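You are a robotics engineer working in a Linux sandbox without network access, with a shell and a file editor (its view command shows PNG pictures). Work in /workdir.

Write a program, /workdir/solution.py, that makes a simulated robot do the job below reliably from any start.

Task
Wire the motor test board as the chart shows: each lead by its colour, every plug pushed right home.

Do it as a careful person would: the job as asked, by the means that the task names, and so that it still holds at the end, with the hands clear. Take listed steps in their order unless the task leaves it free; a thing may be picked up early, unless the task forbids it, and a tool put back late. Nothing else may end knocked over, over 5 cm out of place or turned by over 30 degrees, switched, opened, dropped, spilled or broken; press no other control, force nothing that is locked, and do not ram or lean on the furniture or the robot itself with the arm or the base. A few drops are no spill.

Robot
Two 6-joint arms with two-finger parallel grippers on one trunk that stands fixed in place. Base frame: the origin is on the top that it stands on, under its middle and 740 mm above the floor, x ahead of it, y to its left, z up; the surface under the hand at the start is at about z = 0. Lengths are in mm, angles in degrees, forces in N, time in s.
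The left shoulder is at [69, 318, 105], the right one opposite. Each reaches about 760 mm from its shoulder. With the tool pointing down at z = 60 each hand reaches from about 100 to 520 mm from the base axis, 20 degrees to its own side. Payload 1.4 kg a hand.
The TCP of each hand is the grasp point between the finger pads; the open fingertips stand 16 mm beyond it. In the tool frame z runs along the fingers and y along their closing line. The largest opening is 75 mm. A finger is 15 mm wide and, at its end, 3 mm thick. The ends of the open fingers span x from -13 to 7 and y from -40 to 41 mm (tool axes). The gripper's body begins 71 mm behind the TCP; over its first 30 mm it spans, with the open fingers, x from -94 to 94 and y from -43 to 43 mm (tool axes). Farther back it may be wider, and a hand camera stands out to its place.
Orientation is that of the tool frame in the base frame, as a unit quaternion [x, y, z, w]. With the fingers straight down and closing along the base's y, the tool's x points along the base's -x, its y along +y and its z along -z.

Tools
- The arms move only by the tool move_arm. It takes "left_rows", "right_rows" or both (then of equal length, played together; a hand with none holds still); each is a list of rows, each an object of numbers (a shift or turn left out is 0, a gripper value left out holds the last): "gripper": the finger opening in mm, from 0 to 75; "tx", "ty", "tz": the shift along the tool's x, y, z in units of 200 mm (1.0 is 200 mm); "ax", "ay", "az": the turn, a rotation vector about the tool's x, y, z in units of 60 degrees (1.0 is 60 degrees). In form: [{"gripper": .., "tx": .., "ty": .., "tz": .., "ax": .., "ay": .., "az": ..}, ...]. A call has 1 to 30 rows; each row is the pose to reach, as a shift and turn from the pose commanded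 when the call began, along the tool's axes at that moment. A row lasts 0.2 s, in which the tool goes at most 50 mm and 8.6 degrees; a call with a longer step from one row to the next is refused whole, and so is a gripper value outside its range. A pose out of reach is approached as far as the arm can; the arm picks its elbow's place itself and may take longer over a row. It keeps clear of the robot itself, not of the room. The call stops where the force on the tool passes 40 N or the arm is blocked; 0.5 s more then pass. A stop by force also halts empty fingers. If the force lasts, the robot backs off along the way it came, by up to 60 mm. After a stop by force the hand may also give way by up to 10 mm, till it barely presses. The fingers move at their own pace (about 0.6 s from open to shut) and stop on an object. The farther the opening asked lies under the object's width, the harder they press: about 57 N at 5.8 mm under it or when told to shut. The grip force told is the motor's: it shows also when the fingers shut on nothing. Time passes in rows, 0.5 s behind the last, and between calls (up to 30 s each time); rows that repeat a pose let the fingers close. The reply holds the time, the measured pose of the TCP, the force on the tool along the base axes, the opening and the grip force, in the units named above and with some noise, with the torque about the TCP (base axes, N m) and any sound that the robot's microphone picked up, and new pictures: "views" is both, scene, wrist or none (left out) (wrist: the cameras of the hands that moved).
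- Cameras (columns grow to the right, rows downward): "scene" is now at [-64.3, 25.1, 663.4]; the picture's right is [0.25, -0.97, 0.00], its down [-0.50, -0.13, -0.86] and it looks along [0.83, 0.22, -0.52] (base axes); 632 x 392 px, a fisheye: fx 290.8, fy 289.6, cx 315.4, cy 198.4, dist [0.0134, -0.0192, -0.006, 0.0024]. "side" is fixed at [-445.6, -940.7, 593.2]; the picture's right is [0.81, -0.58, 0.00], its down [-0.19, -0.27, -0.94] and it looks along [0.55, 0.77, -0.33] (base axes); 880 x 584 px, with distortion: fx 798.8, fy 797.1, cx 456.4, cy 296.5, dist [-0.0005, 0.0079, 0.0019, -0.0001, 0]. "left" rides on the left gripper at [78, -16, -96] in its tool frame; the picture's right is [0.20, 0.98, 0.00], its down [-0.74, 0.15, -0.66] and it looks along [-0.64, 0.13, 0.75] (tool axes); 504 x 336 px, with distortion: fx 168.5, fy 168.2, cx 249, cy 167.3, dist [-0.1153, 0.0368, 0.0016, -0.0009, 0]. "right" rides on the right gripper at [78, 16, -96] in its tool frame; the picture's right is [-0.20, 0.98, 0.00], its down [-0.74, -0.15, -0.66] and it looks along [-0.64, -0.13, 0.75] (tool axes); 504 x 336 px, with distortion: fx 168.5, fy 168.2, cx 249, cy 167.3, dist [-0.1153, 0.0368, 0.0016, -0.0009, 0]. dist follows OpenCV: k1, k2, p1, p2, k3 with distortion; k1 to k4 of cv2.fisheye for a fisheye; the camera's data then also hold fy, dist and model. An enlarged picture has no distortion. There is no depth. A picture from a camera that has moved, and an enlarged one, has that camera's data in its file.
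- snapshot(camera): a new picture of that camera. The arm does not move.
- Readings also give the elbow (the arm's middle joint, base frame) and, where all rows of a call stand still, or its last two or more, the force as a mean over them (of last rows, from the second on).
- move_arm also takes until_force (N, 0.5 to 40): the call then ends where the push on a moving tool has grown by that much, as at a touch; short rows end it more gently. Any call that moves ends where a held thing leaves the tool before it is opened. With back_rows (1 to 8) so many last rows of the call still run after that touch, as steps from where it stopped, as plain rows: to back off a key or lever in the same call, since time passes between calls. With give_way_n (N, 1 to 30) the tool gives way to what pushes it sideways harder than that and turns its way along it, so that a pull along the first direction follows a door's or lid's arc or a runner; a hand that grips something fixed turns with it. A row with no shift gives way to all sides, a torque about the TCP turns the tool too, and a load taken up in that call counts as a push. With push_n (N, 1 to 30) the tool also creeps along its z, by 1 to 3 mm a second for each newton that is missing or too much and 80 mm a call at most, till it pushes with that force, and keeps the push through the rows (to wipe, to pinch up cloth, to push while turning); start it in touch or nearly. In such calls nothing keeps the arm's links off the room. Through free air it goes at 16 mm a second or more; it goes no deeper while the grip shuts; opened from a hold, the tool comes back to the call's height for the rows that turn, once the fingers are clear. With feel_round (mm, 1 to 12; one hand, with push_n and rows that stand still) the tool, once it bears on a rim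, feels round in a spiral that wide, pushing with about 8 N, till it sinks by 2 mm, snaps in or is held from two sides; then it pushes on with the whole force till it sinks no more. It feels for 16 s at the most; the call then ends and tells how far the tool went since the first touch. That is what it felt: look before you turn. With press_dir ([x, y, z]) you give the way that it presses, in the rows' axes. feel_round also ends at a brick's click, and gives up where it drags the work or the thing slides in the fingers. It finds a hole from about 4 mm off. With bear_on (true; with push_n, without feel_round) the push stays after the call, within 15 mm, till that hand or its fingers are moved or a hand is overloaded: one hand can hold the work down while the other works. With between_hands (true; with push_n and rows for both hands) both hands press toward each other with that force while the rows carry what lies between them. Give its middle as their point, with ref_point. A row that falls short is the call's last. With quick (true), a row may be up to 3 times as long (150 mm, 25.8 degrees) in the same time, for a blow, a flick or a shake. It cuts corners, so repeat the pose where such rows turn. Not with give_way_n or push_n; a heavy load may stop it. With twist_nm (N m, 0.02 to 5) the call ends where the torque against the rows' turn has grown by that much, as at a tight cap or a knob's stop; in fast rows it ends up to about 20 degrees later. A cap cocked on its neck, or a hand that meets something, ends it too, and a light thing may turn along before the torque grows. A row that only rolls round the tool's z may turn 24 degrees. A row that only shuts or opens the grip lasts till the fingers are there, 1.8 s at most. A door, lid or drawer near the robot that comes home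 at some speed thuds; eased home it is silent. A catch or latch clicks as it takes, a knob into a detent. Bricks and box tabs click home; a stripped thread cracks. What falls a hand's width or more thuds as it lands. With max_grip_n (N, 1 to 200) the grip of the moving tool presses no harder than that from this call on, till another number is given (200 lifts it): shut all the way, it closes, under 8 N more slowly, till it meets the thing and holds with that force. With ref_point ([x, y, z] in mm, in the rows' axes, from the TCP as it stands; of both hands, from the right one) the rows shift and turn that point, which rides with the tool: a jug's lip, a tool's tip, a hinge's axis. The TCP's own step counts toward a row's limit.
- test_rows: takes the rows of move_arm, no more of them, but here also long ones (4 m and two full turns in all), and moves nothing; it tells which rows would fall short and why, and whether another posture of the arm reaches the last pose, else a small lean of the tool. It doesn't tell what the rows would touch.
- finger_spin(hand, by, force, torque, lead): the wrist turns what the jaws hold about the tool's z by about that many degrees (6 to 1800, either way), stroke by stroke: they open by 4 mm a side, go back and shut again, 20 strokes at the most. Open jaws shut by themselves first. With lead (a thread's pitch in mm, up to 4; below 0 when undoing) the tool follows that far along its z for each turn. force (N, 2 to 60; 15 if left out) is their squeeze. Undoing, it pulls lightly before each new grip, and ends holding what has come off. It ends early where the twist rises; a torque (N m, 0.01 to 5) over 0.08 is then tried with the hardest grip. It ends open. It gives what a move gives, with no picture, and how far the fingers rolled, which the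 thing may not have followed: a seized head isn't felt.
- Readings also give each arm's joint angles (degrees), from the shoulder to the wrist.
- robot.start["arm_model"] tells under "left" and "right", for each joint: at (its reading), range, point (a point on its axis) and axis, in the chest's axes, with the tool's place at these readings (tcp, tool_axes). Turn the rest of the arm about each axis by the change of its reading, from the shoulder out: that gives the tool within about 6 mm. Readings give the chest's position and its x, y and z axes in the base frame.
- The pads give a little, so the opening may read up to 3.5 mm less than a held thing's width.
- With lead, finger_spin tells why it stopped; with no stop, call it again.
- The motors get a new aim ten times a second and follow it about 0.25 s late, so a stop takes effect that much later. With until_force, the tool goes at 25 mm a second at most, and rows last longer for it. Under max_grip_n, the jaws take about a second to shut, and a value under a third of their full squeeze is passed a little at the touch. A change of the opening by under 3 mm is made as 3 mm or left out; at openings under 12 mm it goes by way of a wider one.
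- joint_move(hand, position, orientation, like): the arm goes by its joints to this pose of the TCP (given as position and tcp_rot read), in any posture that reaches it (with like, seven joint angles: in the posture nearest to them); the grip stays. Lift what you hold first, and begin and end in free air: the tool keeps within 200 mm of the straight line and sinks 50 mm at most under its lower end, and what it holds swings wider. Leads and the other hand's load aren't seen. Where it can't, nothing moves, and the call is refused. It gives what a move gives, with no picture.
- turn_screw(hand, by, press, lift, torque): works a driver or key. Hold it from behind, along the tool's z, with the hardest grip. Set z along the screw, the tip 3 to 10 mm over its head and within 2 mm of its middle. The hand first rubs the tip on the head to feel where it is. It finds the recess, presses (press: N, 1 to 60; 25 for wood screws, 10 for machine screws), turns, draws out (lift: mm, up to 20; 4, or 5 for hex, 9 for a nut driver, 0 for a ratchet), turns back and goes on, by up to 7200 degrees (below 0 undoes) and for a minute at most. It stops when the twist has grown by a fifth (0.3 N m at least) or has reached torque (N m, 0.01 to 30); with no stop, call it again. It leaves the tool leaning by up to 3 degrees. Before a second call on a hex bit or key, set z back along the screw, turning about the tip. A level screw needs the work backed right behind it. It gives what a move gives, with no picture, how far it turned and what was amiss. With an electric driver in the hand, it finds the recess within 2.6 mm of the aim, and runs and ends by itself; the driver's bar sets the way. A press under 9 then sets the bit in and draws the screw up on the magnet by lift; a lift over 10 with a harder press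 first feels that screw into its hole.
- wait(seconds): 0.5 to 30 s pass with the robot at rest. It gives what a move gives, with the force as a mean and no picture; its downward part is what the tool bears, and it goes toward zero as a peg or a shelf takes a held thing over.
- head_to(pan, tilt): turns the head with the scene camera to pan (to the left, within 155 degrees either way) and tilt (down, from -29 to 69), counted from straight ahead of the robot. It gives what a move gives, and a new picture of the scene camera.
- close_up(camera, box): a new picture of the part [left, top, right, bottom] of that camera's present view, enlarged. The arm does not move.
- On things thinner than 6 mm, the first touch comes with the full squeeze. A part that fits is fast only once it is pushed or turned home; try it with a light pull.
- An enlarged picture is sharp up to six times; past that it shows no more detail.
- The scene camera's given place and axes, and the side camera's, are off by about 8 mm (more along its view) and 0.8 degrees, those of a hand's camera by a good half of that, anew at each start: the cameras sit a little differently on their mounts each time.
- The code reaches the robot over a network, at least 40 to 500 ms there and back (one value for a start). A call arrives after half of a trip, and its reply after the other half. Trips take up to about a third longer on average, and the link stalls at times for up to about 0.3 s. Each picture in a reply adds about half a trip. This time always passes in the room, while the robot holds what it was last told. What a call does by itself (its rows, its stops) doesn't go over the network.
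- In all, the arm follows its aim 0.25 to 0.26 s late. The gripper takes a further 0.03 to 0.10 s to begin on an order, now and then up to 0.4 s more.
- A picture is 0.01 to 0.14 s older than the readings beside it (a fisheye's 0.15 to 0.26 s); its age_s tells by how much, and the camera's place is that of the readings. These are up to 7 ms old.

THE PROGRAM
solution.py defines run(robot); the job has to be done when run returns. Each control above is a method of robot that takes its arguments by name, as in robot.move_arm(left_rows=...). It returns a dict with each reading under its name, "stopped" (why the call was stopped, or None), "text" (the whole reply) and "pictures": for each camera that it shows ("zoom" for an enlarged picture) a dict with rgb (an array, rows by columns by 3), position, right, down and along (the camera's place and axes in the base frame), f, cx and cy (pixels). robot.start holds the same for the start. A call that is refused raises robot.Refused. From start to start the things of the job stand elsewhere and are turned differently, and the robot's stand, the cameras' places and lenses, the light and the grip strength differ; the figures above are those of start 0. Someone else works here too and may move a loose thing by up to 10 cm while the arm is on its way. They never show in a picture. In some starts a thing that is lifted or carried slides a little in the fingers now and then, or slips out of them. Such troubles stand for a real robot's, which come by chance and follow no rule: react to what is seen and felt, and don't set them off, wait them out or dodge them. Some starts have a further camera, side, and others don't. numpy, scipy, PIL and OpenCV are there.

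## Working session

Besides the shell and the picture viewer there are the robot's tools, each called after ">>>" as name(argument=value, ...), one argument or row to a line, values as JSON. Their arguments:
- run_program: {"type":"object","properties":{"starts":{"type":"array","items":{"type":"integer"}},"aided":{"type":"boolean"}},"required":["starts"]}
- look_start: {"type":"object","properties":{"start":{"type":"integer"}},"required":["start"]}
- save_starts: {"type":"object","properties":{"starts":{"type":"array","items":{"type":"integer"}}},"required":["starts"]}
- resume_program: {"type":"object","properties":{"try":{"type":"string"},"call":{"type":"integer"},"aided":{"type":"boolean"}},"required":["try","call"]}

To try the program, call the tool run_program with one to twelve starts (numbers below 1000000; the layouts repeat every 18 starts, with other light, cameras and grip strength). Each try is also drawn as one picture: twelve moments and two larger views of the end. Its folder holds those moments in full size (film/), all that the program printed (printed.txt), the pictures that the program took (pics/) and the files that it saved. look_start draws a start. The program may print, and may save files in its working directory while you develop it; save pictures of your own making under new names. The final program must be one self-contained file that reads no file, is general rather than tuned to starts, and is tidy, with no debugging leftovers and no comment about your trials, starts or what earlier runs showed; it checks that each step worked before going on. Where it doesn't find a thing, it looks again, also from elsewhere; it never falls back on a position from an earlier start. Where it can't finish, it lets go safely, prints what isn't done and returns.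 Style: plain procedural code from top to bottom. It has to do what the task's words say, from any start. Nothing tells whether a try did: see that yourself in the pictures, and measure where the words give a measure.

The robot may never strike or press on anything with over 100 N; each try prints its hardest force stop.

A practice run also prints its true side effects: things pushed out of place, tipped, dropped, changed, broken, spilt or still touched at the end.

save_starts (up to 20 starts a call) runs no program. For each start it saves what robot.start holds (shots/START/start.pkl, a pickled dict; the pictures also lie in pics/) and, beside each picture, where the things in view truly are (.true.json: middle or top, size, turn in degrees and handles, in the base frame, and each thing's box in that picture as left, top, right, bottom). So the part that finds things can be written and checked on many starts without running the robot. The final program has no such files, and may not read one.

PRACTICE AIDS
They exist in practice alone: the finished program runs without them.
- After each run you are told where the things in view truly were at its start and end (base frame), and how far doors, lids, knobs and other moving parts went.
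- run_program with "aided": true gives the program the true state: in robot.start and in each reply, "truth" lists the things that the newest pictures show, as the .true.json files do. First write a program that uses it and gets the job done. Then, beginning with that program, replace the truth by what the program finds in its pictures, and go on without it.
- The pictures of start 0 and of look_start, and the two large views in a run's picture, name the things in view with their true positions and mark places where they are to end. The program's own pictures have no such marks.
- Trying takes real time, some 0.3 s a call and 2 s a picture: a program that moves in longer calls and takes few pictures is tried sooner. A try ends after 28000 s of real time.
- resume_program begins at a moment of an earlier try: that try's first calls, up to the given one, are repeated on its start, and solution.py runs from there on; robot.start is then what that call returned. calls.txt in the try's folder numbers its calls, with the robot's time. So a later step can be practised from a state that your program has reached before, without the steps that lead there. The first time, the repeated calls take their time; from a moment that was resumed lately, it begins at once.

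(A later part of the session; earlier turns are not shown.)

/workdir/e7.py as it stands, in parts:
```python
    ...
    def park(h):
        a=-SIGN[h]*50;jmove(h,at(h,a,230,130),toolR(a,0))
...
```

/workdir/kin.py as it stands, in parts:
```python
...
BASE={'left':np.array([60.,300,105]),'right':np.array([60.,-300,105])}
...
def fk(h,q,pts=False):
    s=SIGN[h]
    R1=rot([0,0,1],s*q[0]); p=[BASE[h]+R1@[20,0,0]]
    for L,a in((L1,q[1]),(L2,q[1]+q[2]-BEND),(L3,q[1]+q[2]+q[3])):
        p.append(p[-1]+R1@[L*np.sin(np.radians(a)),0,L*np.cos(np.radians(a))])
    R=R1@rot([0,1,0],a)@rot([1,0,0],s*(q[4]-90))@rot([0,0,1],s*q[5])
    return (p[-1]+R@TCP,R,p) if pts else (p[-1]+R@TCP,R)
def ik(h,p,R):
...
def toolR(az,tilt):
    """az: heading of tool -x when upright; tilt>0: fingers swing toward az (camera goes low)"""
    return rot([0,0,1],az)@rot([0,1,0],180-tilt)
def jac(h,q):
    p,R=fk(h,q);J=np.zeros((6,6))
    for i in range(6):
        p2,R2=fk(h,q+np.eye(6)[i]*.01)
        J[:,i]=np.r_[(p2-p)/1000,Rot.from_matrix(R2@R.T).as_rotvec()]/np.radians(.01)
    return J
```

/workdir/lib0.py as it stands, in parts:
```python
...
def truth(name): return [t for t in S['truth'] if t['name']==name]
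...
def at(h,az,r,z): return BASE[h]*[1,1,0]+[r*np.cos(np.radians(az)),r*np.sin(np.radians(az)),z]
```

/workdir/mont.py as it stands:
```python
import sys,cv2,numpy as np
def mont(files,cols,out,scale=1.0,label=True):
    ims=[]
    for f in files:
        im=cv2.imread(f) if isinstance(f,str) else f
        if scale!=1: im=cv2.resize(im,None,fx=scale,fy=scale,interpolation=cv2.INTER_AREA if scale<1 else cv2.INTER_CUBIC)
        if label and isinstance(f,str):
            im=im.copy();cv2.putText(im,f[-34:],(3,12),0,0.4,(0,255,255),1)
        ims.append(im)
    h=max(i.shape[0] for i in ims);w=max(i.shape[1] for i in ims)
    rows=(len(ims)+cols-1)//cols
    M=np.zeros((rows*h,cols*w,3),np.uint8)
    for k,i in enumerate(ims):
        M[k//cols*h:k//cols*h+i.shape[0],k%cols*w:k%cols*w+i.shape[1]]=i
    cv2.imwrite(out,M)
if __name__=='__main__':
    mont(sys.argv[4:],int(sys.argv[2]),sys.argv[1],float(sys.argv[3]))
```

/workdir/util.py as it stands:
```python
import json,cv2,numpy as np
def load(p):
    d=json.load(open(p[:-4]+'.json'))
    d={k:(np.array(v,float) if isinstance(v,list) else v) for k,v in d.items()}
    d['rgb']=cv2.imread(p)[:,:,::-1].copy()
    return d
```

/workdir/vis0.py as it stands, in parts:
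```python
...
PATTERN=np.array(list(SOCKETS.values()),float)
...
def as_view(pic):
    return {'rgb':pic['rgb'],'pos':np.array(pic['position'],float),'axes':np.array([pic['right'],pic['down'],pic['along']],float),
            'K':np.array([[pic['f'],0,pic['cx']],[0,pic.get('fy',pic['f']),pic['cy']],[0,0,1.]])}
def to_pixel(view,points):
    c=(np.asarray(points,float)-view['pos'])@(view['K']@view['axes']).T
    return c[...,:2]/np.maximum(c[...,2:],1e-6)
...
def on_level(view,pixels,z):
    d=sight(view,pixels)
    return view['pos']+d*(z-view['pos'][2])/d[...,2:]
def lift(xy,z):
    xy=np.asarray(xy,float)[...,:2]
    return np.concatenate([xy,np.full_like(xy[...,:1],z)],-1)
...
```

```bash
cd /workdir
cat > t.py <<'EOF'
exec(open('cal.py').read())
L=pickle.load(open('runs/014_start0/log.pkl','rb'));h='right';R=toolR(64,18.5);z=48.2;X=[];Y=[]
for l,dz in zip([l for l in L if l[0]=='move_arm'],[-6]*9+[66]+[8]*6):
    z+=dz;r=l[2];q=np.delete(r[h+'_joint angles'],2);qc=ik(h,np.array([241.9,86.5,z]),R)
    X.append(q-qc);Y.append(jac(h,q).T@np.r_[r[h+'_ft_force'],r[h+'_ft_torque']])
X=np.array(X);Y=np.array(Y)
for j in range(6): print(j,np.polyfit(np.radians(X[:,j]),Y[:,j],1))
L=pickle.load(open('runs/018_start6/log.pkl','rb'))
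A=np.array(list(np.arange(0,3,.25))+list(np.arange(3,-3,-.25))+list(np.arange(-3,3,.5))+[-3,3,0])
for h in BASE:
    q0=ik(h,at(h,0,250,100),toolR(20,18));X=[];Y=[]
    for l,a in zip([l for l in L if l[0]=='move_arm'],A):
        r=l[2];q=np.delete(r[h+'_joint angles'],2);X.append(q-q0-a*np.array([1,1,-1,1,1,1]));Y.append(jac(h,q).T@np.r_[r[h+'_ft_force'],r[h+'_ft_torque']])
    X=np.array(X);Y=np.array(Y)
    print([np.polyfit(np.radians(X[:,j]),Y[:,j],1).round(1).tolist() for j in range(6)],Y.std(0))
print(L[-1][2]['text'])
print([l[2]['truth'] for l in pickle.load(open('runs/014_start0/log.pkl','rb')) if l[0]=='snapshot'][-1][-6:])
EOF
python3 t.py
```

```text
0 [53.04 -0.2 ]
1 [108.41   3.06]
2 [98.53 -3.49]
3 [-13.6    0.67]
4 [-57.71   0.88]
5 [13.02 -0.05]
[[40.0, 0.0], [-38.2, 0.1], [141.8, -0.3], [-69.3, -0.1], [-15.9, -0.0], [16.9, 0.0]] [0.31 0.43 1.52 0.91 0.18 0.15]
[[26.8, -0.0], [-38.1, 0.1], [120.3, -0.1], [-55.1, -0.0], [-10.0, 0.0], [5.2, -0.0]] [0.24 0.45 1.46 0.83 0.15 0.07]
clock: 52.5
left_position: [310.0, 299.5, 99.0]
left_tcp_rot: [-0.172, 0.973, 0.031, 0.149]
left_ft_force: [4.7, -1.3, 2.1]
left_ft_torque: [0.08, 0.1, 0.04]
left_opening: 75.0
left_grasp_force: 0.1
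left_joint angles: [1.1, -10.7, 0.0, 119.5, 54.9, 96.6, 20.1]
left_elbow: [30.9, 301.0, 364.0]
right_position: [309.8, -300.1, 99.7]
right_tcp_rot: [-0.171, 0.974, 0.025, 0.146]
right_ft_force: [6.3, 0.7, 3.4]
right_ft_torque: [-0.07, 0.18, -0.09]
right_opening: 75.0
right_grasp_force: 0.1
right_joint angles: [-0.5, -10.5, 0.0, 119.2, 55.3, 84.2, -19.6]
right_elbow: [32.0, -299.8, 365.1]
left joints allow a turn about the tool's z of: [150.0, -100.0]
right joints allow a turn about the tool's z of: [150.0, -100.0]
chest position: [-0.0, 0.0, 105.1]
chest axes: [[1.0, 0.0, 0.0], [0.0, 1.0, 0.0], [0.0, 0.0, 1.0]]
head pan, tilt: [15.9, 33.8]
[{'name': 'yellow plug', 'centre': [394.0, 605.0, 6.0], 'size': [12.0, 12.0, 45.0], 'yaw': -8.0, 'tilt': 90, 'foot_top_z': [0.0, 12.0]}, {'name': 'yellow plug', 'centre': [435.0, 600.0, 6.0], 'size': [12.0, 12.0, 45.0], 'yaw': 174.0, 'tilt': 90, 'foot_top_z': [0.0, 12.0]}, {'name': 'green lead', 'centre': [314.0, 69.0, 58.0], 'corners': [[247.0, 96.0, 98.0], [405.0, 22.0, 12.0], [405.0, 22.0, 12.0], [264.0, 111.0, 110.0]], 'top_z': 112.0}, {'name': 'green plug', 'centre': [247.0, 93.0, 77.0], 'size': [12.0, 12.0, 45.0], 'yaw': 44.0, 'tilt': 8, 'foot_top_z': [54.0, 100.0]}, {'name': 'green plug', 'centre': [424.0, 12.0, 8.0], 'size': [12.0, 12.0, 45.0], 'yaw': 68.0, 'tilt': 80, 'foot_top_z': [-4.0, 19.0]}, {'name': 'white lead', 'centre': [531.0, -347.0, 3.0], 'corners': [[495.0, -376.0, 2.0], [526.0, -393.0, 2.0], [578.0, -303.0, 6.0], [541.0, -284.0, 6.0]], 'top_z': 6.0}]
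```

View /workdir/runs/002_start0/pics/002_zoom.png

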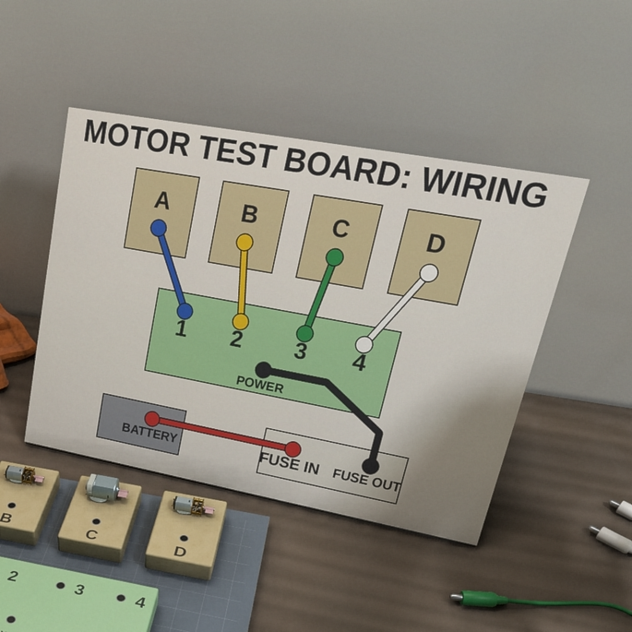

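```bash
cd /workdir && cat > t.py <<'EOF'
exec(open('cal.py').read())
L=pickle.load(open('runs/014_start0/log.pkl','rb'));h='right';R=toolR(64,18.5);z=48.2;X=[];Y=[]
for l,dz in zip([l for l in L if l[0]=='move_arm'],[-6]*9):
    z+=dz;r=l[2];q=np.delete(r[h+'_joint angles'],2);qc=ik(h,np.array([241.9,86.5,z]),R)
    print(q-qc,jac(h,q)[2]*r[h+'_ft_force'][2])
from util import load
v=as_view(load('runs/002_start0/pics/002_zoom.png'))
uv=np.array([[158,228],[244.5,242],[334.5,257],[429,272.5],[184.5,311],[240.5,321],[304.5,333],[364,344.5],[263,369.5],[152,419],[292.5,449],[370.5,466]])
H,_=cv2.findHomography(PATTERN,uv);print((cv2.perspectiveTransform(PATTERN[None],H)[0]-uv).T)
C=np.array([[69,107],[590,179],[477,545],[24,441.]]);c=cv2.perspectiveTransform(C[None],np.linalg.inv(H))[0];print(c)
print(on_level(v,C[2:],0))
ok,r,t=cv2.solvePnP(lift(PATTERN,0),uv,v['K'],None);W=(lift(c,0)@cv2.Rodrigues(r)[0].T+t.T)@v['axes'];s=-v['pos'][2]/W[2:,2].mean();print(s,W*s+v['pos'])
EOF
python3 t.py; cat runs/00[5-9]_start0/printed.txt | grep -v plug | tail -22 | cut -c1-170
```

```text
[ 0.08 -3.11 -0.06  1.87  0.84  0.42] [-0.   -5.75 -4.14 -0.57  0.03 -0.01]
[ 0.18 -3.51 -0.01  2.02  0.84  0.42] [ 0.   -4.95 -3.56 -0.5   0.03 -0.01]
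[ 0.18 -4.03 -0.42  2.65  0.84  0.42] [ 0.   -6.24 -4.5  -0.65  0.03 -0.01]
[ 0.18 -4.99 -0.29  2.78  0.84  0.52] [ 0.   -6.68 -4.86 -0.75  0.03 -0.01]
[ 0.18 -5.37 -1.03  3.89  0.84  0.52] [ 0.   -8.01 -5.83 -0.9   0.04 -0.01]
[ 0.18 -5.97 -1.33  4.4   0.84  0.52] [ 0.   -8.66 -6.33 -1.    0.04 -0.01]
[ 0.18 -6.9  -1.2   4.6   0.84  0.52] [ 0.   -9.31 -6.85 -1.14  0.05 -0.01]
[ 0.28 -7.45 -1.54  5.29  0.94  0.52] [  0.   -10.48  -7.72  -1.3    0.06  -0.01]
[ 0.18 -7.73 -1.74  5.77  0.84  0.52] [  0.   -11.01  -8.09  -1.37   0.06  -0.01]
[[ 0.21 -0.17 -0.02 -0.06  0.05 -0.22  0.17  0.    0.13 -0.17  0.09 -0.  ]
 [-0.15  0.03 -0.12 -0.06  0.01  0.34  0.28 -0.21  0.17 -0.27  0.09 -0.1 ]]
[[ 213.49  209.61]
 [ 212.54 -209.85]
 [-126.38 -209.91]
 [-126.31  210.18]]
[[ 538.3  -173.12    0.  ]
 [ 562.58  258.62    0.  ]]
0.9614308035193997 [[ 626.23  237.81  322.82]
 [ 612.19 -165.19  317.43]
 [ 549.46 -159.53   -2.29]
 [ 563.37  244.1     2.29]]
mv 15 t17.1 rt1.4 right [ 411.7 -159.7   14.4] off [-4.1 -1.1  3.7] [0.5 0.5 0.1] F [0.1, 1.5, 4.1] op 10.5 57.4 None
mv 16 t18.3 rt2.2 right [ 411.6 -160.2   81.9] off [ -4.2  -1.6 -12.8] [0.4 1.2 0.1] F [-1.8, 0.2, -5.0] op 10.5 57.2 None
mv 19 t23.4 rt8.2 right [253.5  99.2  78.6] off [ -1.8 -11.3  -7. ] [-0.9  0.4 -1.1] F [-3.1, -8.0, -1.2] op 10.5 57.3 None
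mv 20 t24.2 rt1.3 right [255.6 105.5  63.3] off [ 0.3 -5.   2.7] [ 0.4 -0.1 -0.8] F [1.2, 0.5, 3.2] op 10.5 56.7 None
tip [252.8  99.3  37.9]
mv 1 t25.5 rt1.4 right [254.  103.2  59.1] off [ 4.2  3.3 -1.8] [ 0.1 -0.   0. ] F [2.1, 4.6, 2.2] op 10.5 57.3 None
mv 4 t31.4 rt8.7 right [257.2 112.8  56.5] off [ 7.4 12.9 -4.4] [ 3.4 -1.9  0.1] F [-1.4, -3.2, 8.4] op 10.1 57.0 None
   >> ["right joints allow a turn about the tool's z of: [120.0, -120.0]", 'the right tool went since the first touch: [4.2, 9.7, -1.3]']
mv 7 t32.7 rt1.9 right [257.9 114.3  55.2] off [ 8.1 14.4 -5.7] [ 3.8 -2.1  0.2] F [-0.4, -2.1, 8.1] op 10.5 13.3 None
   >> ["right joints allow a turn about the tool's z of: [120.0, -120.0]"]
mv 8 t33.9 rt2.1 right [258.2 115.1  54.2] off [10.8 20.7 -6.7] [ 4.9 -2.5  0.3] F [2.5, 1.7, 4.4] op 10.5 13.6 None
   >> ["right joints allow a turn about the tool's z of: [120.0, -120.0]"]
mv 11 t35.4 rt1.8 right [258.  115.1  53.4] off [13.1 26.2 -7.5] [ 6.1 -3.1  0.2] F [3.0, 5.0, 4.4] op 10.5 13.4 None
   >> ["right joints allow a turn about the tool's z of: [120.0, -120.0]"]
mv 14 t36.9 rt2.4 right [257.7 114.8  52.9] off [15.2 31.3 -8. ] [ 7.6 -3.8  0.2] F [2.6, 5.1, 4.5] op 10.5 13.1 None
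   >> ["right joints allow a turn about the tool's z of: [120.0, -120.0]"]
mv 17 t38.5 rt2.3 right [257.6 114.5  53. ] off [17.6 36.5 -7.9] [ 9.  -4.4  0.2] F [4.6, 8.4, 4.4] op 10.5 13.7 None
   >> ["right joints allow a turn about the tool's z of: [120.0, -120.0]"]
mv 20 t39.8 rt1.8 right [257.6 114.4  52.8] off [17.6 36.4 -8.1] [ 9.  -4.4  0.2] F [3.0, 5.5, 4.5] op 10.1 57.1 None
   >> ["right joints allow a turn about the tool's z of: [120.0, -120.0]"]
mv 21 t42.4 rt5.5 right [263.2 128.6  48.9] off [ 23.2  50.6 -12. ] [14.7 -7.2  0.3] F [-2.8, -7.8, 19.7] op 10.1 56.7 None
   >> ["right joints allow a turn about the tool's z of: [120.0, -120.0]"]
```

```bash
cd /workdir
cat > t.py <<'EOF'
exec(open('cal.py').read())
from util import load
from mont import mont
import glob,json
err=0
for s in range(18):
    d=pickle.load(open(f'shots/{s}/start.pkl','rb'))
    for h in BASE: err=max(err,np.linalg.norm(fk(h,np.delete(d[h+'_joint angles'],2))[0]-d[h+'_position']))
print('fk err',err)
T={1:dict(black=(262,660),red=(65,672),blue=(372,608),yellow=(472,686),green=(357,-170),white=(612,-245)),2:dict(black=(313,555),red=(234,500),blue=(466,434),yellow=(550,526),green=(445,-386),white=(610,-335)),6:dict(black=(378,327),red=(203,434),blue=(479,335),yellow=(472,470),green=(429,-432),white=(600,-460))}
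ims=[]
for s in T:
    for c,xy in T[s].items():
        v=as_view(load(f"runs/015_start{s}/pics/{'006' if xy[1]<0 else '019' if c=='red' or c=='black' and s<6 else '008'}_zoom.png"))
        u,w=np.int32(to_pixel(v,[*xy,6]));im=cv2.getRectSubPix(v['rgb'],(100,100),(float(u),float(w)))
        ims.append(cv2.resize(im[:,:,::-1],(300,300),interpolation=cv2.INTER_CUBIC))
mont(ims,6,'v/a.png')
EOF
python3 t.py
```

```text
fk err 0.7721780856414037
```

View /workdir/v/a.png

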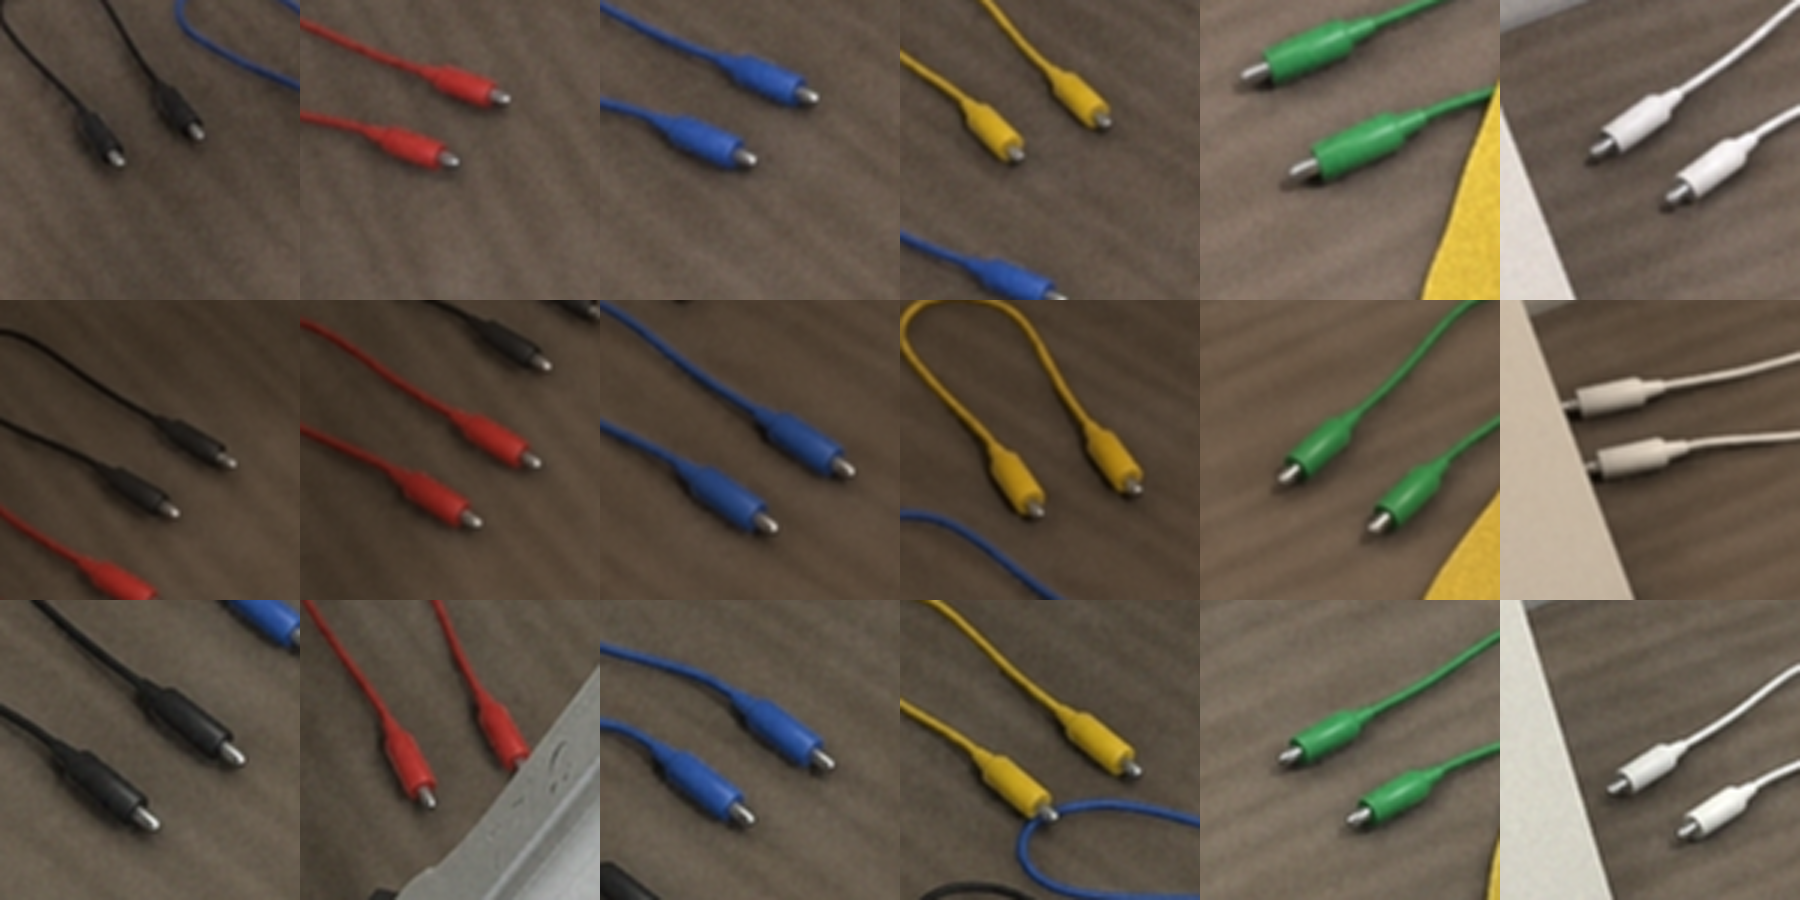

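```bash
mkdir -p /workdir/src && cd /workdir && cat > src/p1_head.py <<'EOF'
"""Wire the motor test board as its chart shows.

The robot finds the board, reads the chart and calibrates its arms and cameras
on the sockets. Then, plug by plug, it picks the plug off the table, swings it
upright between the fingers against the side of a block, aims the pin with the
hand's camera and pushes until the plug snaps home.

Lengths are in mm and angles in degrees. A pose is (position, rotation matrix).
A plug is (middle, unit vector toward its pin). All state lives in the dict `job`.
"""
import itertools

import cv2
import numpy as np
from scipy import ndimage
from scipy.optimize import least_squares
from scipy.spatial.transform import Rotation

# The board, in its own frame: origin under POWER, x toward the motors.
SOCKETS = {
    "A": (116, 114), "B": (116, 38), "C": (116, -38), "D": (116, -114),
    "1": (42, 78), "2": (42, 28), "3": (42, -28), "4": (42, -78), "POWER": (0, 0),
    "BATTERY": (-72, 90), "FUSE IN": (-72, -40), "FUSE OUT": (-72, -108),
}
PATTERN = np.array(list(SOCKETS.values()), float)
TOP = 30.0
# Boxes are (x from, x to, y from, y to, height).
PLATE = (-123, 177, -180, 180, 12)
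BLOCKS = [(-25, 59, -104, 104, TOP), (-104, -56, 60, 140, TOP), (-104, -56, -138, -14, TOP)]
MOTORS = [box for y in (114, 38, -38, -114)
          for box in ((90, 166, y - 28, y + 28, TOP), (135, 165, y - 22, y + 20, 50))]
DRIVER_GREEN = np.array([0.82, 1.0, 0.80])
# The chart draws the board to scale; these are its sheet's corners in that drawing.
SHEET = np.array([[213, 210], [213, -210], [-126, -210], [-126, 210]], float)

# A plug's outline: distance from its middle toward the pin, and radius there.
PLUG_ALONG = np.array([-22.5, -13.5, -13.4, -11.0, 13.5, 13.6, 22.5])
PLUG_RADIUS = np.array([2.5, 3.5, 4.5, 5.9, 5.9, 2.75, 2.75])
PIN_END, SHOULDER, BODY_RADIUS, PIN_RADIUS = 22.5, 13.5, 5.9, 2.75
CABLE = 230.0
HUES = {"red": 2, "yellow": 47, "green": 135, "blue": 222}
COLOURS = [*HUES, "white", "black"]

# The arms.
HANDS = ("left", "right")
ARM_BASE = {"left": np.array([60.0, 300, 105]), "right": np.array([60.0, -300, 105])}
MIRROR = {"left": -1, "right": 1}
SHOULDER_OUT, UPPER_ARM, FOREARM, WRIST, ELBOW_BEND = 20.0, 264.0, 252.25, 74.0, 13.76
WRIST_TO_TCP = np.array([44.0, 0, 166.3])
JOINT_MIN = np.array([-148.0, -88, 22, -88, 2, -118])
JOINT_MAX = np.array([173.0, 118, 175, 88, 178, 118])
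STIFFNESS = np.radians([80, 80, 80, 12, 12, 12])  # N m per degree
FRICTION = np.array([0.25, 0.65, 0.7, 0.6, 0.5, 0.35])  # degrees that a joint trails its command
SAG = np.array([0, 0.07, 0.07, 0.5, 1.0, 0])  # degrees per N m that the readings miss
LINK_MASS = np.array([1.47, 0.98, 0.47, 0.4, 0.7])
UP = np.array([0.0, 0, 1])


class Trouble(Exception):
    """A step did not work; the text says how."""


# ---------------------------------------------------------------- geometry

def unit(v):
    v = np.asarray(v, float)
    return v / np.maximum(np.linalg.norm(v, axis=-1, keepdims=True), 1e-9)


def length(v):
    return np.linalg.norm(v, axis=-1)


def turn(vector):
    """Rotation matrix of a rotation vector in degrees."""
    return cv2.Rodrigues(np.radians(np.asarray(vector, float)))[0]


def turn_between(first, second):
    """Rotation vector, in the first frame's axes, that takes it to the second."""
    return Rotation.from_matrix(first.T @ second).as_rotvec(degrees=True)


def heading(v):
    return np.degrees(np.arctan2(v[1], v[0]))


def direction(azimuth, elevation=0.0):
    a, e = np.broadcast_arrays(np.radians(azimuth), np.radians(elevation))
    return np.stack([np.cos(a) * np.cos(e), np.sin(a) * np.cos(e), np.sin(e)], -1)


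def wrap(angle):
    return (angle + 180) % 360 - 180


def at_height(points, z):
    xy = np.asarray(points, float)[..., :2]
    return np.concatenate([xy, np.full_like(xy[..., :1], z)], -1)


def circle(count):
    return direction(np.arange(count) * 360 / count)[:, :2]


def ramp(value, zero, one):
    return np.clip((value - zero) / (one - zero), 0, 1)


def tool_rotation(azimuth, tilt):
    """Fingers down, swung by tilt toward azimuth; the camera is on the opposite side."""
    return turn([0, 0, azimuth]) @ turn([0, 180 - tilt, 0])


def from_board(board, points):
    return np.asarray(points, float) @ turn([0, 0, board[2]]).T + at_height(board, 0)


def to_board(board, points):
    return (np.asarray(points, float) - at_height(board, 0)) @ turn([0, 0, board[2]])


def socket_place(board, name):
    return from_board(board, at_height(SOCKETS[name], TOP))


EOF
cat > src/p2_arm.py <<'EOF'
# ---------------------------------------------------------------- arm model

def chain(hand, joints):
    """Each joint's axis and a point on it, and the tool's pose."""
    mirror = MIRROR[hand]
    swing = turn([0, 0, mirror * joints[0]])
    pitches = np.cumsum(joints[1:4]) - [0, ELBOW_BEND, 0]
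    points = [ARM_BASE[hand], ARM_BASE[hand] + SHOULDER_OUT * swing[:, 0]]
    for link, pitch in zip((UPPER_ARM, FOREARM, WRIST), np.radians(pitches)):
        points.append(points[-1] + link * (np.sin(pitch) * swing[:, 0] + np.cos(pitch) * UP))
    wrist = swing @ turn([0, pitches[2], 0])
    tool = wrist @ turn([mirror * (joints[4] - 90), 0, 0]) @ turn([0, 0, mirror * joints[5]])
    axes = [mirror * UP, *[swing[:, 1]] * 3, mirror * wrist[:, 0], mirror * tool[:, 2]]
    return np.array(axes), np.array(points + points[-1:]), (points[-1] + tool @ WRIST_TO_TCP, tool)


def pose_of(hand, joints):
    return chain(hand, joints)[2]


def joints_of(hand, pose):
    """Inverse of pose_of; beyond the arm's reach the elbow comes out straight."""
    mirror = MIRROR[hand]
    wrist = pose[0] - pose[1] @ WRIST_TO_TCP - ARM_BASE[hand]
    tool = turn([0, 0, -heading(wrist)]) @ pose[1]
    pitch = np.arctan2(tool[0, 2], tool[2, 2]) % (2 * np.pi)
    out = np.hypot(wrist[0], wrist[1]) - SHOULDER_OUT - WRIST * np.sin(pitch)
    rise = wrist[2] - WRIST * np.cos(pitch)
    cosine = (out ** 2 + rise ** 2 - UPPER_ARM ** 2 - FOREARM ** 2) / (2 * UPPER_ARM * FOREARM)
    elbow = np.arccos(min(1.0, max(-1.0, cosine)))
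    shoulder = np.arctan2(out, rise) - np.arctan2(FOREARM * np.sin(elbow), UPPER_ARM + FOREARM * np.cos(elbow))
    joints = [mirror * np.arctan2(wrist[1], wrist[0]), shoulder, elbow, pitch - shoulder - elbow,
              mirror * np.arctan2(-tool[1, 2], np.hypot(tool[1, 0], tool[1, 1])),
              mirror * np.arctan2(tool[1, 0], tool[1, 1])]
    return np.degrees(joints) + [0, 0, ELBOW_BEND, -ELBOW_BEND, 90, 0]


def levers(hand, joints, point):
    """How far a point that rides with the tool moves per radian of each joint (6 by 3)."""
    axes, pivots, _ = chain(hand, joints)
    return np.cross(axes, point - pivots)


def droop(hand, joints):
    """How far the arm's weight bends each joint beyond its reading."""
    axes, pivots, (_, tool) = chain(hand, joints)
    centres = np.vstack([(pivots[1:5] + pivots[2:6]) / 2, pivots[5] + tool @ [10, 0, 80]])
    moments = np.array([LINK_MASS[max(j - 1, 0):] @ (centres[max(j - 1, 0):] - pivots[j]) for j in range(6)])
    return SAG * 9.81e-3 * (axes[:, 1] * moments[:, 0] - axes[:, 0] * moments[:, 1])


def read_pose(job, hand):
    reply = job["reply"]
    return np.array(reply[hand + "_position"], float), Rotation.from_quat(reply[hand + "_tcp_rot"]).as_matrix()


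def read_joints(job, hand):
    return joints_of(hand, read_pose(job, hand))


def true_pose(job, hand, joints=None):
    """Where the tool really is when the motors stand at these angles (default: now)."""
    joints = read_joints(job, hand) if joints is None else joints
    return pose_of(hand, joints + job["offset"][hand] + droop(hand, joints))


def motor_angles(job, hand, pose):
    joints = joints_of(hand, pose)
    return joints - job["offset"][hand] - droop(hand, joints)


def slack(job, hand, pose):
    """Degrees left to the nearest joint limit at a pose; below 0 it is out of reach."""
    joints = joints_of(hand, pose)
    motors = joints - job["offset"][hand]
    return min((motors - JOINT_MIN).min(), (JOINT_MAX - motors).min(), joints[2] - JOINT_MIN[2])


# ---------------------------------------------------------------- moving

def call(job, control, **arguments):
    reply = getattr(job["robot"], control)(**arguments)
    if "left_position" in reply:
        job["reply"] = reply
    for line in reply["text"].splitlines():
        if line.startswith("heard"):
            job["sounds"] += [sound for sound in ("snap", "pop") if sound in line]
    return reply


def joint_move(job, hand, joints):
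    """Go to motor angles in free air; afterwards the command is known exactly."""
    position, rotation = pose_of(hand, joints)
    reply = call(job, "joint_move", hand=hand, position=position.tolist(),
                 orientation=Rotation.from_matrix(rotation).as_quat().tolist(),
                 like=np.insert(joints, 2, 0).tolist())
    job["command"][hand] = read_joints(job, hand) if reply["stopped"] else joints


def drive(job, hand, aims, step=40.0, grip=None, **options):
    """Command a list of motor angles in turn, in rows of at most step mm."""
    path = [job["command"][hand]]
    for aim in aims:
        aim = np.clip(aim, JOINT_MIN - [0, 0, 5, 0, 0, 0], JOINT_MAX)
        for count in itertools.count(1):
            between = np.linspace(path[-1], aim, count + 1)
            poses = [pose_of(hand, joints) for joints in between]
            if all(length(b[0] - a[0]) <= step and length(turn_between(a[1], b[1])) <= 8.3
                   for a, b in zip(poses, poses[1:])):
                break
        path += list(between[1:])
    for first in range(1, len(path), 30):
        origin, axes = pose_of(hand, path[first - 1])
        rows = []
        for joints in path[first:first + 30]:
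            position, rotation = pose_of(hand, joints)
            values = np.r_[(position - origin) @ axes / 200, turn_between(axes, rotation) / 60]
            rows.append(dict(zip(("tx", "ty", "tz", "ax", "ay", "az"), values.tolist())))
            job["command"][hand] = joints
        if grip is not None:
            rows[0]["gripper"] = float(grip)
        reply = call(job, "move_arm", **{hand + "_rows": rows}, **options)
        if reply["stopped"]:
            job["command"][hand] = read_joints(job, hand)
            raise Trouble(reply["stopped"])


def move(job, hand, poses, **options):
    """Take the real tool through poses, leading each joint by what its friction holds back."""
    last, aims = read_joints(job, hand), []
    for pose in poses:
        joints = motor_angles(job, hand, pose)
        aims.append(joints + FRICTION * np.clip((joints - last) / 0.15, -1, 1))
        last = joints
    drive(job, hand, aims, **options)


def line(start, end, step=25.0):
    """Poses along the straight way from one pose (left out) to another."""
    spin = turn_between(start[1], end[1])
    count = int(max(length(end[0] - start[0]) / step, length(spin) / 7)) + 1
    return [(start[0] + part * (end[0] - start[0]), start[1] @ turn(part * spin))
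            for part in np.arange(1, count + 1) / count]


def slide(job, hand, pose, step=25.0, **options):
    move(job, hand, line(true_pose(job, hand), pose, step), **options)


def set_grip(job, hand, opening, force=200):
    drive(job, hand, [job["command"][hand]], grip=opening, max_grip_n=force)


def opening(job, hand):
    return job["reply"][hand + "_opening"]


EOF
cat > src/p3_cam.py <<'EOF'
# ---------------------------------------------------------------- cameras

def as_view(picture):
    """A picture with its pinhole model: place, axes (as columns) and lens matrix."""
    return {"rgb": picture["rgb"], "place": np.array(picture["position"], float),
            "axes": np.array([picture["right"], picture["down"], picture["along"]], float).T,
            "lens": np.array([[picture["f"], 0, picture["cx"]],
                              [0, picture.get("fy", picture["f"]), picture["cy"]], [0, 0, 1.0]])}


def to_pixel(view, points):
    seen = (np.asarray(points, float) - view["place"]) @ (view["axes"] @ view["lens"].T)
    return seen[..., :2] / np.maximum(seen[..., 2:], 1e-3)


def sight(view, pixels):
    return unit(at_height(pixels, 1) @ np.linalg.inv(view["axes"] @ view["lens"].T))


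def on_level(view, pixels, z):
    rays = sight(view, pixels)
    return view["place"] + rays * (z - view["place"][2]) / np.minimum(rays[..., 2:], -1e-3)


def in_picture(view, points, border=0):
    pixels = to_pixel(view, points)
    return ((pixels >= border) & (pixels < np.array(view["rgb"].shape[1::-1]) - border)).all(-1)


def sample(image, pixels):
    """Interpolated image values at any array of pixels."""
    count = pixels.size // 2
    grid = np.zeros((count // 1024 + 1, 1024, 2), np.float32)
    grid.reshape(-1, 2)[:count] = np.clip(pixels.reshape(-1, 2), -9, 9999)
    values = cv2.remap(image, grid, None, cv2.INTER_LINEAR, borderMode=cv2.BORDER_REPLICATE)
    return values.reshape(grid.size // 2, -1)[:count].reshape(pixels.shape[:-1] + image.shape[2:])


def level_grid(low, high, step, z):
    xs, ys = np.arange(low[0], high[0], step), np.arange(low[1], high[1], step)
    return at_height(np.stack(np.meshgrid(xs, ys, indexing="ij"), -1), z)


def remounted(view, error):
    """The view of a camera that sits off its given place by a shift and a turn in its own axes."""
    return dict(view, place=view["place"] + view["axes"] @ error[:3], axes=view["axes"] @ turn(error[3:]))


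def in_frame(view, pose):
    return dict(view, place=(view["place"] - pose[0]) @ pose[1], axes=pose[1].T @ view["axes"])


def out_of_frame(view, pose):
    return dict(view, place=pose[0] + pose[1] @ view["place"], axes=pose[1] @ view["axes"])


def close_up(job, camera, rays):
    """An enlarged picture that takes in the rays (in the camera's axes)."""
    whole = job["robot"].start["pictures"][camera]
    size = np.array(whole["rgb"].shape[1::-1], float)
    rays = unit(rays)
    rays[:, 2] = np.maximum(rays[:, 2], 0.4)
    lens = (np.zeros(3), np.zeros(3), as_view(whole)["lens"], np.array(whole["dist"], float))
    project = cv2.fisheye.projectPoints if whole.get("model") == "fisheye" else cv2.projectPoints
    pixels = project(rays[None], *lens)[0].reshape(-1, 2)
    shape = np.ones(2) if camera == "scene" else size / size[0]
    half = shape * np.clip((np.ptp(pixels, axis=0) / shape).max(), size[0] / 6, (size / shape).min()) / 2
    middle = np.clip((pixels.min(0) + pixels.max(0)) / 2, half, size - half)
    box = np.round(np.r_[middle - half, middle + half]).astype(int).tolist()
    view = as_view(call(job, "close_up", camera=camera, box=box)["pictures"]["zoom"])
    view["rgb"] = (view["rgb"] * job["balance"][camera]).astype(np.float32)
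    return remounted(view, job["mount"][camera])


def ball(middle, radius):
    return middle + radius * np.vstack([np.eye(3), -np.eye(3)])


def look_from_head(job, target, radius):
    """Turn the head to a place and take an enlarged picture of its surroundings."""
    way = target - job["eye"]
    tilt = np.degrees(np.arctan2(-way[2], length(way[:2])))
    reply = call(job, "head_to", pan=float(heading(way)), tilt=float(min(tilt, 68)))
    whole = remounted(as_view(reply["pictures"]["scene"]), job["mount"]["scene"])
    middle = (target - whole["place"]) @ whole["axes"]
    return close_up(job, "scene", ball(middle, radius))


def hand_camera(job, hand, pose):
    """The hand's camera, without a new picture, if the tool stood at a pose."""
    return out_of_frame(remounted(job["camera"][hand], job["mount"][hand]), pose)


def look_from_hand(job, hand, points):
    """An enlarged picture from a hand's camera that takes in the points."""
    pose = true_pose(job, hand)
    camera = hand_camera(job, hand, pose)
    view = close_up(job, hand, (points - camera["place"]) @ camera["axes"])
    return dict(view, place=camera["place"], axes=camera["axes"])


# ---------------------------------------------------------------- sockets

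def find_discs(view, low, high):
    """Places at the sockets' height that look like a small disc on a plain ground."""
    step = 0.8
    grid = level_grid(low, high, step, TOP)
    image = cv2.GaussianBlur(sample(np.log(view["rgb"] + 12), to_pixel(view, grid)), (0, 0), 0.5)

    def shifted(way):
        return cv2.warpAffine(image, np.c_[np.eye(2), -way / step], image.shape[1::-1])

    def gap(first, second):
        return cv2.transform(cv2.absdiff(first, second), np.ones((1, 3)) / 3)

    contrast, uneven, last = np.inf, 0, shifted(5 * circle(12)[-1])
    for way in circle(12):
        outside = shifted(5 * way)
        contrast = np.minimum(contrast, np.maximum(gap(outside, shifted(1.8 * way)), gap(outside, shifted(2.9 * way))))
        uneven, last = uneven + gap(outside, last) / 12, outside
    score = (contrast - uneven) * in_picture(view, grid, 4)
    peaks = (score == ndimage.maximum_filter(score, 11)) & (score > 0.04)
    return grid[peaks][np.argsort(-score[peaks])[:40]]


def disc_middle(view, guess):
    """The middle of a socket's rim near a guess, or None if no such rim shows."""
    image = cv2.GaussianBlur(view["rgb"], (0, 0), 0.6)
    ways, radii = at_height(circle(32), 0), np.arange(1.5, 5.6, 0.1)
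    middle = guess
    for _ in range(3):
        rings = sample(image, to_pixel(view, middle + radii[:, None, None] * ways))
        gap = np.abs(rings - np.median(rings[-8:], 0)).mean(-1)
        rim = radii[::-1][np.argmax(gap[::-1] > 0.35 * gap[:-10].max(0), 0)]
        fit = least_squares(lambda c: rim - c[2] - ways[:, :2] @ c[:2], [0, 0, np.median(rim)],
                            loss="cauchy", f_scale=0.15)
        middle = middle + at_height(fit.x, 0)
    return middle if 2.8 < fit.x[2] < 4.7 and np.mean(np.abs(fit.fun) < 0.3) > 0.7 else None


def match_pattern(discs, near=None):
    """How many discs the socket pattern explains at best, the board's pose then, and where it puts the sockets."""
    seen, model = discs[:, :2] @ [1, 1j], PATTERN @ [1, 1j]
    i, j = np.nonzero(~np.eye(len(seen), dtype=bool))
    best = (0, None, None)
    for a, b in itertools.combinations(range(len(model)), 2):
        spin = (seen[i] - seen[j]) / (model[a] - model[b])
        shift = seen[i] - spin * model[a]
        likely = (np.abs(np.abs(spin) - 1) < 0.15) & (np.abs(np.angle(spin, deg=True)) < 60)
        if near is not None:
            likely &= (np.abs(shift - near[:2] @ [1, 1j]) < 60) & (np.abs(np.angle(spin, deg=True) - near[2]) < 14)
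        if likely.any():
            spin, shift = spin[likely], shift[likely]
            placed = spin[:, None] * model + shift[:, None]
            fits = np.maximum(0, 1 - (np.abs(placed[..., None] - seen).min(2) / 5) ** 2).sum(1)
            k = fits.argmax()
            if fits[k] > best[0]:
                best = (fits[k], np.array([shift[k].real, shift[k].imag, np.angle(spin[k], deg=True)]),
                        at_height(np.c_[placed[k].real, placed[k].imag], TOP))
    return best


def find_sockets(view, near):
    """The pixel of each socket that a roughly known camera shows of a roughly known board."""
    pixels = to_pixel(view, find_discs(view, near[:2] - [170, 210], near[:2] + [220, 210]))
    trials = []
    for pitch, roll in itertools.product((0, -4, 4), repeat=2):
        leaning = dict(view, axes=turn([roll, pitch, 0]) @ view["axes"])
        middle = at_height(near, TOP)
        leaning["place"] = view["place"] + middle - on_level(leaning, to_pixel(view, middle), TOP)
        trials.append((*match_pattern(on_level(leaning, pixels, TOP), near), leaning))
    fit, _, places, leaning = max(trials, key=lambda trial: trial[0])
    found, discs = {}, on_level(leaning, pixels, TOP)
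    for name, place in zip(SOCKETS, places if fit > 4.5 else []):
        misses = length(discs - place)
        middle = disc_middle(leaning, discs[misses.argmin()]) if misses.min() < 7 else None
        if middle is not None:
            found[name] = to_pixel(leaning, middle)
    return found


def find_board(job):
    """Set the board's rough pose from the head's pictures."""
    for target in ([350, 80, 0], [350, 350, 0], [350, -250, 0], [550, 80, 0]):
        target = np.array(target, float)
        view = look_from_head(job, target, 380)
        fit, board, _ = match_pattern(find_discs(view, target - [260, 400, 0], target + [260, 400, 0]))
        if fit > 7:
            job["board"] = board
            return
    raise Trouble("the board is not in sight")


# ---------------------------------------------------------------- calibration

def fingertips(gap):
    """The points of the fingertips, in the tool's frame, that stand out most in its camera's picture."""
    return np.array([[6.3, side * (gap / 2 + 1.7), 15.5] for side in (-1, 1)])


def find_fingertips(views, gap):
    """Pixels of both fingertips, from like pictures (in the tool's frame) with different backgrounds."""
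    view = views[0]
    light = cv2.GaussianBlur(np.max([each["rgb"].max(2) for each in views], 0), (0, 0), 0.7)
    across, ahead = np.meshgrid(np.arange(-18, 18, 0.1), np.arange(-24, 18, 0.1))
    pixels = []
    for tip in fingertips(gap):
        forward = unit(np.cross([0, 1, 0], tip - view["place"]))
        forward *= np.sign(forward[2])
        grid = to_pixel(view, tip + across[..., None] * [0, 1, 0] + ahead[..., None] * forward)
        patch = sample(light, grid)
        labels, count = ndimage.label(patch < (np.percentile(patch[:40], 8) + np.median(patch[-200:])) / 2)
        finger = labels == 1 + np.bincount(labels[0], minlength=count + 2)[1:].argmax()
        if not finger.any() or ahead[finger].max() > 16:
            return None
        end = ahead[finger].max()
        side = across[finger & (ahead > end - 0.7)].mean()
        pixels.append(to_pixel(view, tip + [0, side, 0] + end * forward))
    return np.array(pixels)


def calibration_poses(job, hand, count):
    """Poses with a good view of the sockets, as unlike each other as can be."""
    sockets = from_board(job["board"], at_height(PATTERN, TOP))
    poses = []
    for azimuth, tilt, z, back in itertools.product(range(-150, 151, 25), (0, 15, 30), (110, 170), (20, 70, 120)):
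        pose = (at_height(sockets.mean(0), z) - back * direction(azimuth), tool_rotation(azimuth, tilt))
        rays = unit(sockets - hand_camera(job, hand, pose)["place"])
        x, y, z = (rays @ pose[1]).T
        seen = (rays[:, 2] < -0.5) & (x < 0) & (-x < 0.65 * z) & (np.abs(y) < z)
        if seen.sum() >= 8 and slack(job, hand, pose) > 3 and clear(job, pose, 75, 25):
            poses.append(pose)
    if not poses:
        return []
    angles = np.array([joints_of(hand, pose) for pose in poses]) * [1, 1, 1, 1, 1.5, 0.6]
    chosen = [int(length(angles - angles.mean(0)).argmax())]
    while len(chosen) < min(count, len(poses)):
        chosen.append(int(length(angles[:, None] - angles[chosen]).min(1).argmax()))
    return [poses[k] for k in sorted(chosen, key=lambda k: angles[k, 5])]


def white_balance(sightings):
    """Channel gains that give the driver block its known green around its sockets."""
    colours = [np.median(sample(view["rgb"], to_pixel(view, on_level(view, found[name], TOP)
                                                      + at_height(7 * circle(16), 0))), 0)
               for view, found, _ in sightings for name in found if name in ("1", "2", "3", "4", "POWER")]
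    gains = DRIVER_GREEN / np.median(unit(colours), 0)
    return gains / gains.mean()


def solve_calibration(job, sightings, tips):
    """Fit the board's pose, the cameras' mounts and the joints' offsets to all that was seen."""
    spread = np.r_[30, 30, 4, [8] * 3, [0.7] * 3, ([4] * 3 + [0.45] * 3) * 2, [0.5, 0.8, 1.2, 2.5, 2.5, 2.5] * 2]
    rough = job["board"]

    def misfit(guess):
        values = guess * spread
        job["board"] = rough + values[:3]
        job["mount"] = dict(zip(("scene",) + HANDS, values[3:21].reshape(3, 6)))
        job["offset"] = dict(zip(HANDS, values[21:].reshape(2, 6)))
        errors = [guess]
        for camera, seen in sightings.items():
            for view, found, joints in seen:
                if camera == "scene":
                    model = remounted(view, job["mount"][camera])
                else:
                    model = dict(hand_camera(job, camera, true_pose(job, camera, joints)), lens=view["lens"])
                places = from_board(job["board"], at_height([SOCKETS[name] for name in found], TOP))
                angles = (to_pixel(model, places) - list(found.values())) / view["lens"][0, 0]
                errors.append(angles.ravel() / (0.0005 if camera == "scene" else 0.004))
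        for hand, (view, gap, pixels) in tips.items():
            angles = (to_pixel(remounted(view, job["mount"][hand]), fingertips(gap)) - pixels) / view["lens"][0, 0]
            errors.append(angles.ravel() / 0.001)
        return np.concatenate(errors)

    fit = least_squares(misfit, np.zeros(len(spread)), loss="soft_l1", f_scale=2.5)
    return np.sqrt(np.mean(misfit(fit.x) ** 2))


def calibrate(job):
    """Look at the sockets with every camera and learn how the readings differ from the truth."""
    view = look_from_head(job, from_board(job["board"], [20, 0, TOP]), 190)
    sightings = {"scene": [(view, find_sockets(view, job["board"]), None)]}
    tips = {}
    for hand in HANDS:
        sightings[hand], finger_views = [], []
        for pose in calibration_poses(job, hand, 6):
            travel(job, hand, pose, grip=75)
            call(job, "wait", seconds=0.5)
            view = look_from_hand(job, hand, from_board(job["board"], at_height(PATTERN * 1.15, TOP)))
            found = find_sockets(view, job["board"])
            if len(found) >= 5:
                sightings[hand].append((view, found, read_joints(job, hand)))
            if len(finger_views) < 4:
                pose = true_pose(job, hand)
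                corners = pose[0] + fingertips(115) @ pose[1].T
                finger_views.append(in_frame(look_from_hand(job, hand, corners), pose))
        if len(sightings[hand]) < 2:
            raise Trouble(f"the {hand} hand's camera does not show the sockets")
        pixels = find_fingertips(finger_views, opening(job, hand))
        if pixels is not None:
            tips[hand] = (finger_views[0], opening(job, hand), pixels)
        park(job, hand)
    if solve_calibration(job, sightings, tips) > 3:
        raise Trouble("the cameras do not agree on where the board is")
    for hand in HANDS:
        job["balance"][hand] = white_balance(sightings[hand])


EOF
cat > t.py <<'EOF'
exec(''.join(open(f'src/{f}.py').read() for f in ('p1_head','p2_arm','p3_cam')))
from util import load
np.set_printoptions(precision=2,suppress=True,linewidth=200)
for s in range(1,7):
    v=as_view(load(f'runs/015_start{s}/pics/004_zoom.png'));v['rgb']=v['rgb'].astype(np.float32)
    _,b,_=match_pattern(find_discs(v,[100,-300],[600,500]))
    def col(x,y,z): return sample(cv2.medianBlur(v['rgb'],5),to_pixel(v,from_board(b,[[x,y,z]])))[0]
    paper=col(240,-200,40) if 0 else col(222,0,30)
    print(s,paper,'green',col(0,60,30)/paper,'fuse',col(-66,-75,30)/paper,'table',col(-170,0,0)/paper,'board',col(0,145,12)/paper,'tan',col(115,130,30)/paper,len(find_sockets(v,b)))
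EOF
python3 t.py
```

```text
1 [204.29 195.47 188.  ] green [0.88 1.07 0.88] fuse [1.18 1.2  1.19] table [0.54 0.48 0.44] board [0.58 0.64 0.71] tan [1.   0.93 0.76] 11
2 [119.25 113.06 108.06] green [1.33 1.57 1.2 ] fuse [1.85 1.8  1.66] table [0.87 0.75 0.64] board [0.84 0.89 0.92] tan [1.51 1.37 1.02] 11
3 [167.66 156.98 149.69] green [0.82 1.03 0.84] fuse [1.14 1.15 1.13] table [0.53 0.48 0.45] board [0.51 0.57 0.64] tan [0.92 0.88 0.7 ] 12
4 [156.5  150.74 143.21] green [0.86 1.06 0.87] fuse [1.21 1.21 1.2 ] table [0.54 0.49 0.45] board [0.54 0.59 0.67] tan [0.96 0.9  0.72] 12
5 [203. 180. 160.] green [0.85 1.05 0.85] fuse [1.19 1.19 1.19] table [0.53 0.47 0.42] board [0.55 0.6  0.68] tan [0.97 0.91 0.72] 12
6 [133.   137.75 137.3 ] green [1.37 1.58 1.24] fuse [1.72 1.63 1.5 ] table [0.89 0.78 0.67] board [0.86 0.92 0.96] tan [1.5  1.36 1.04] 12
```

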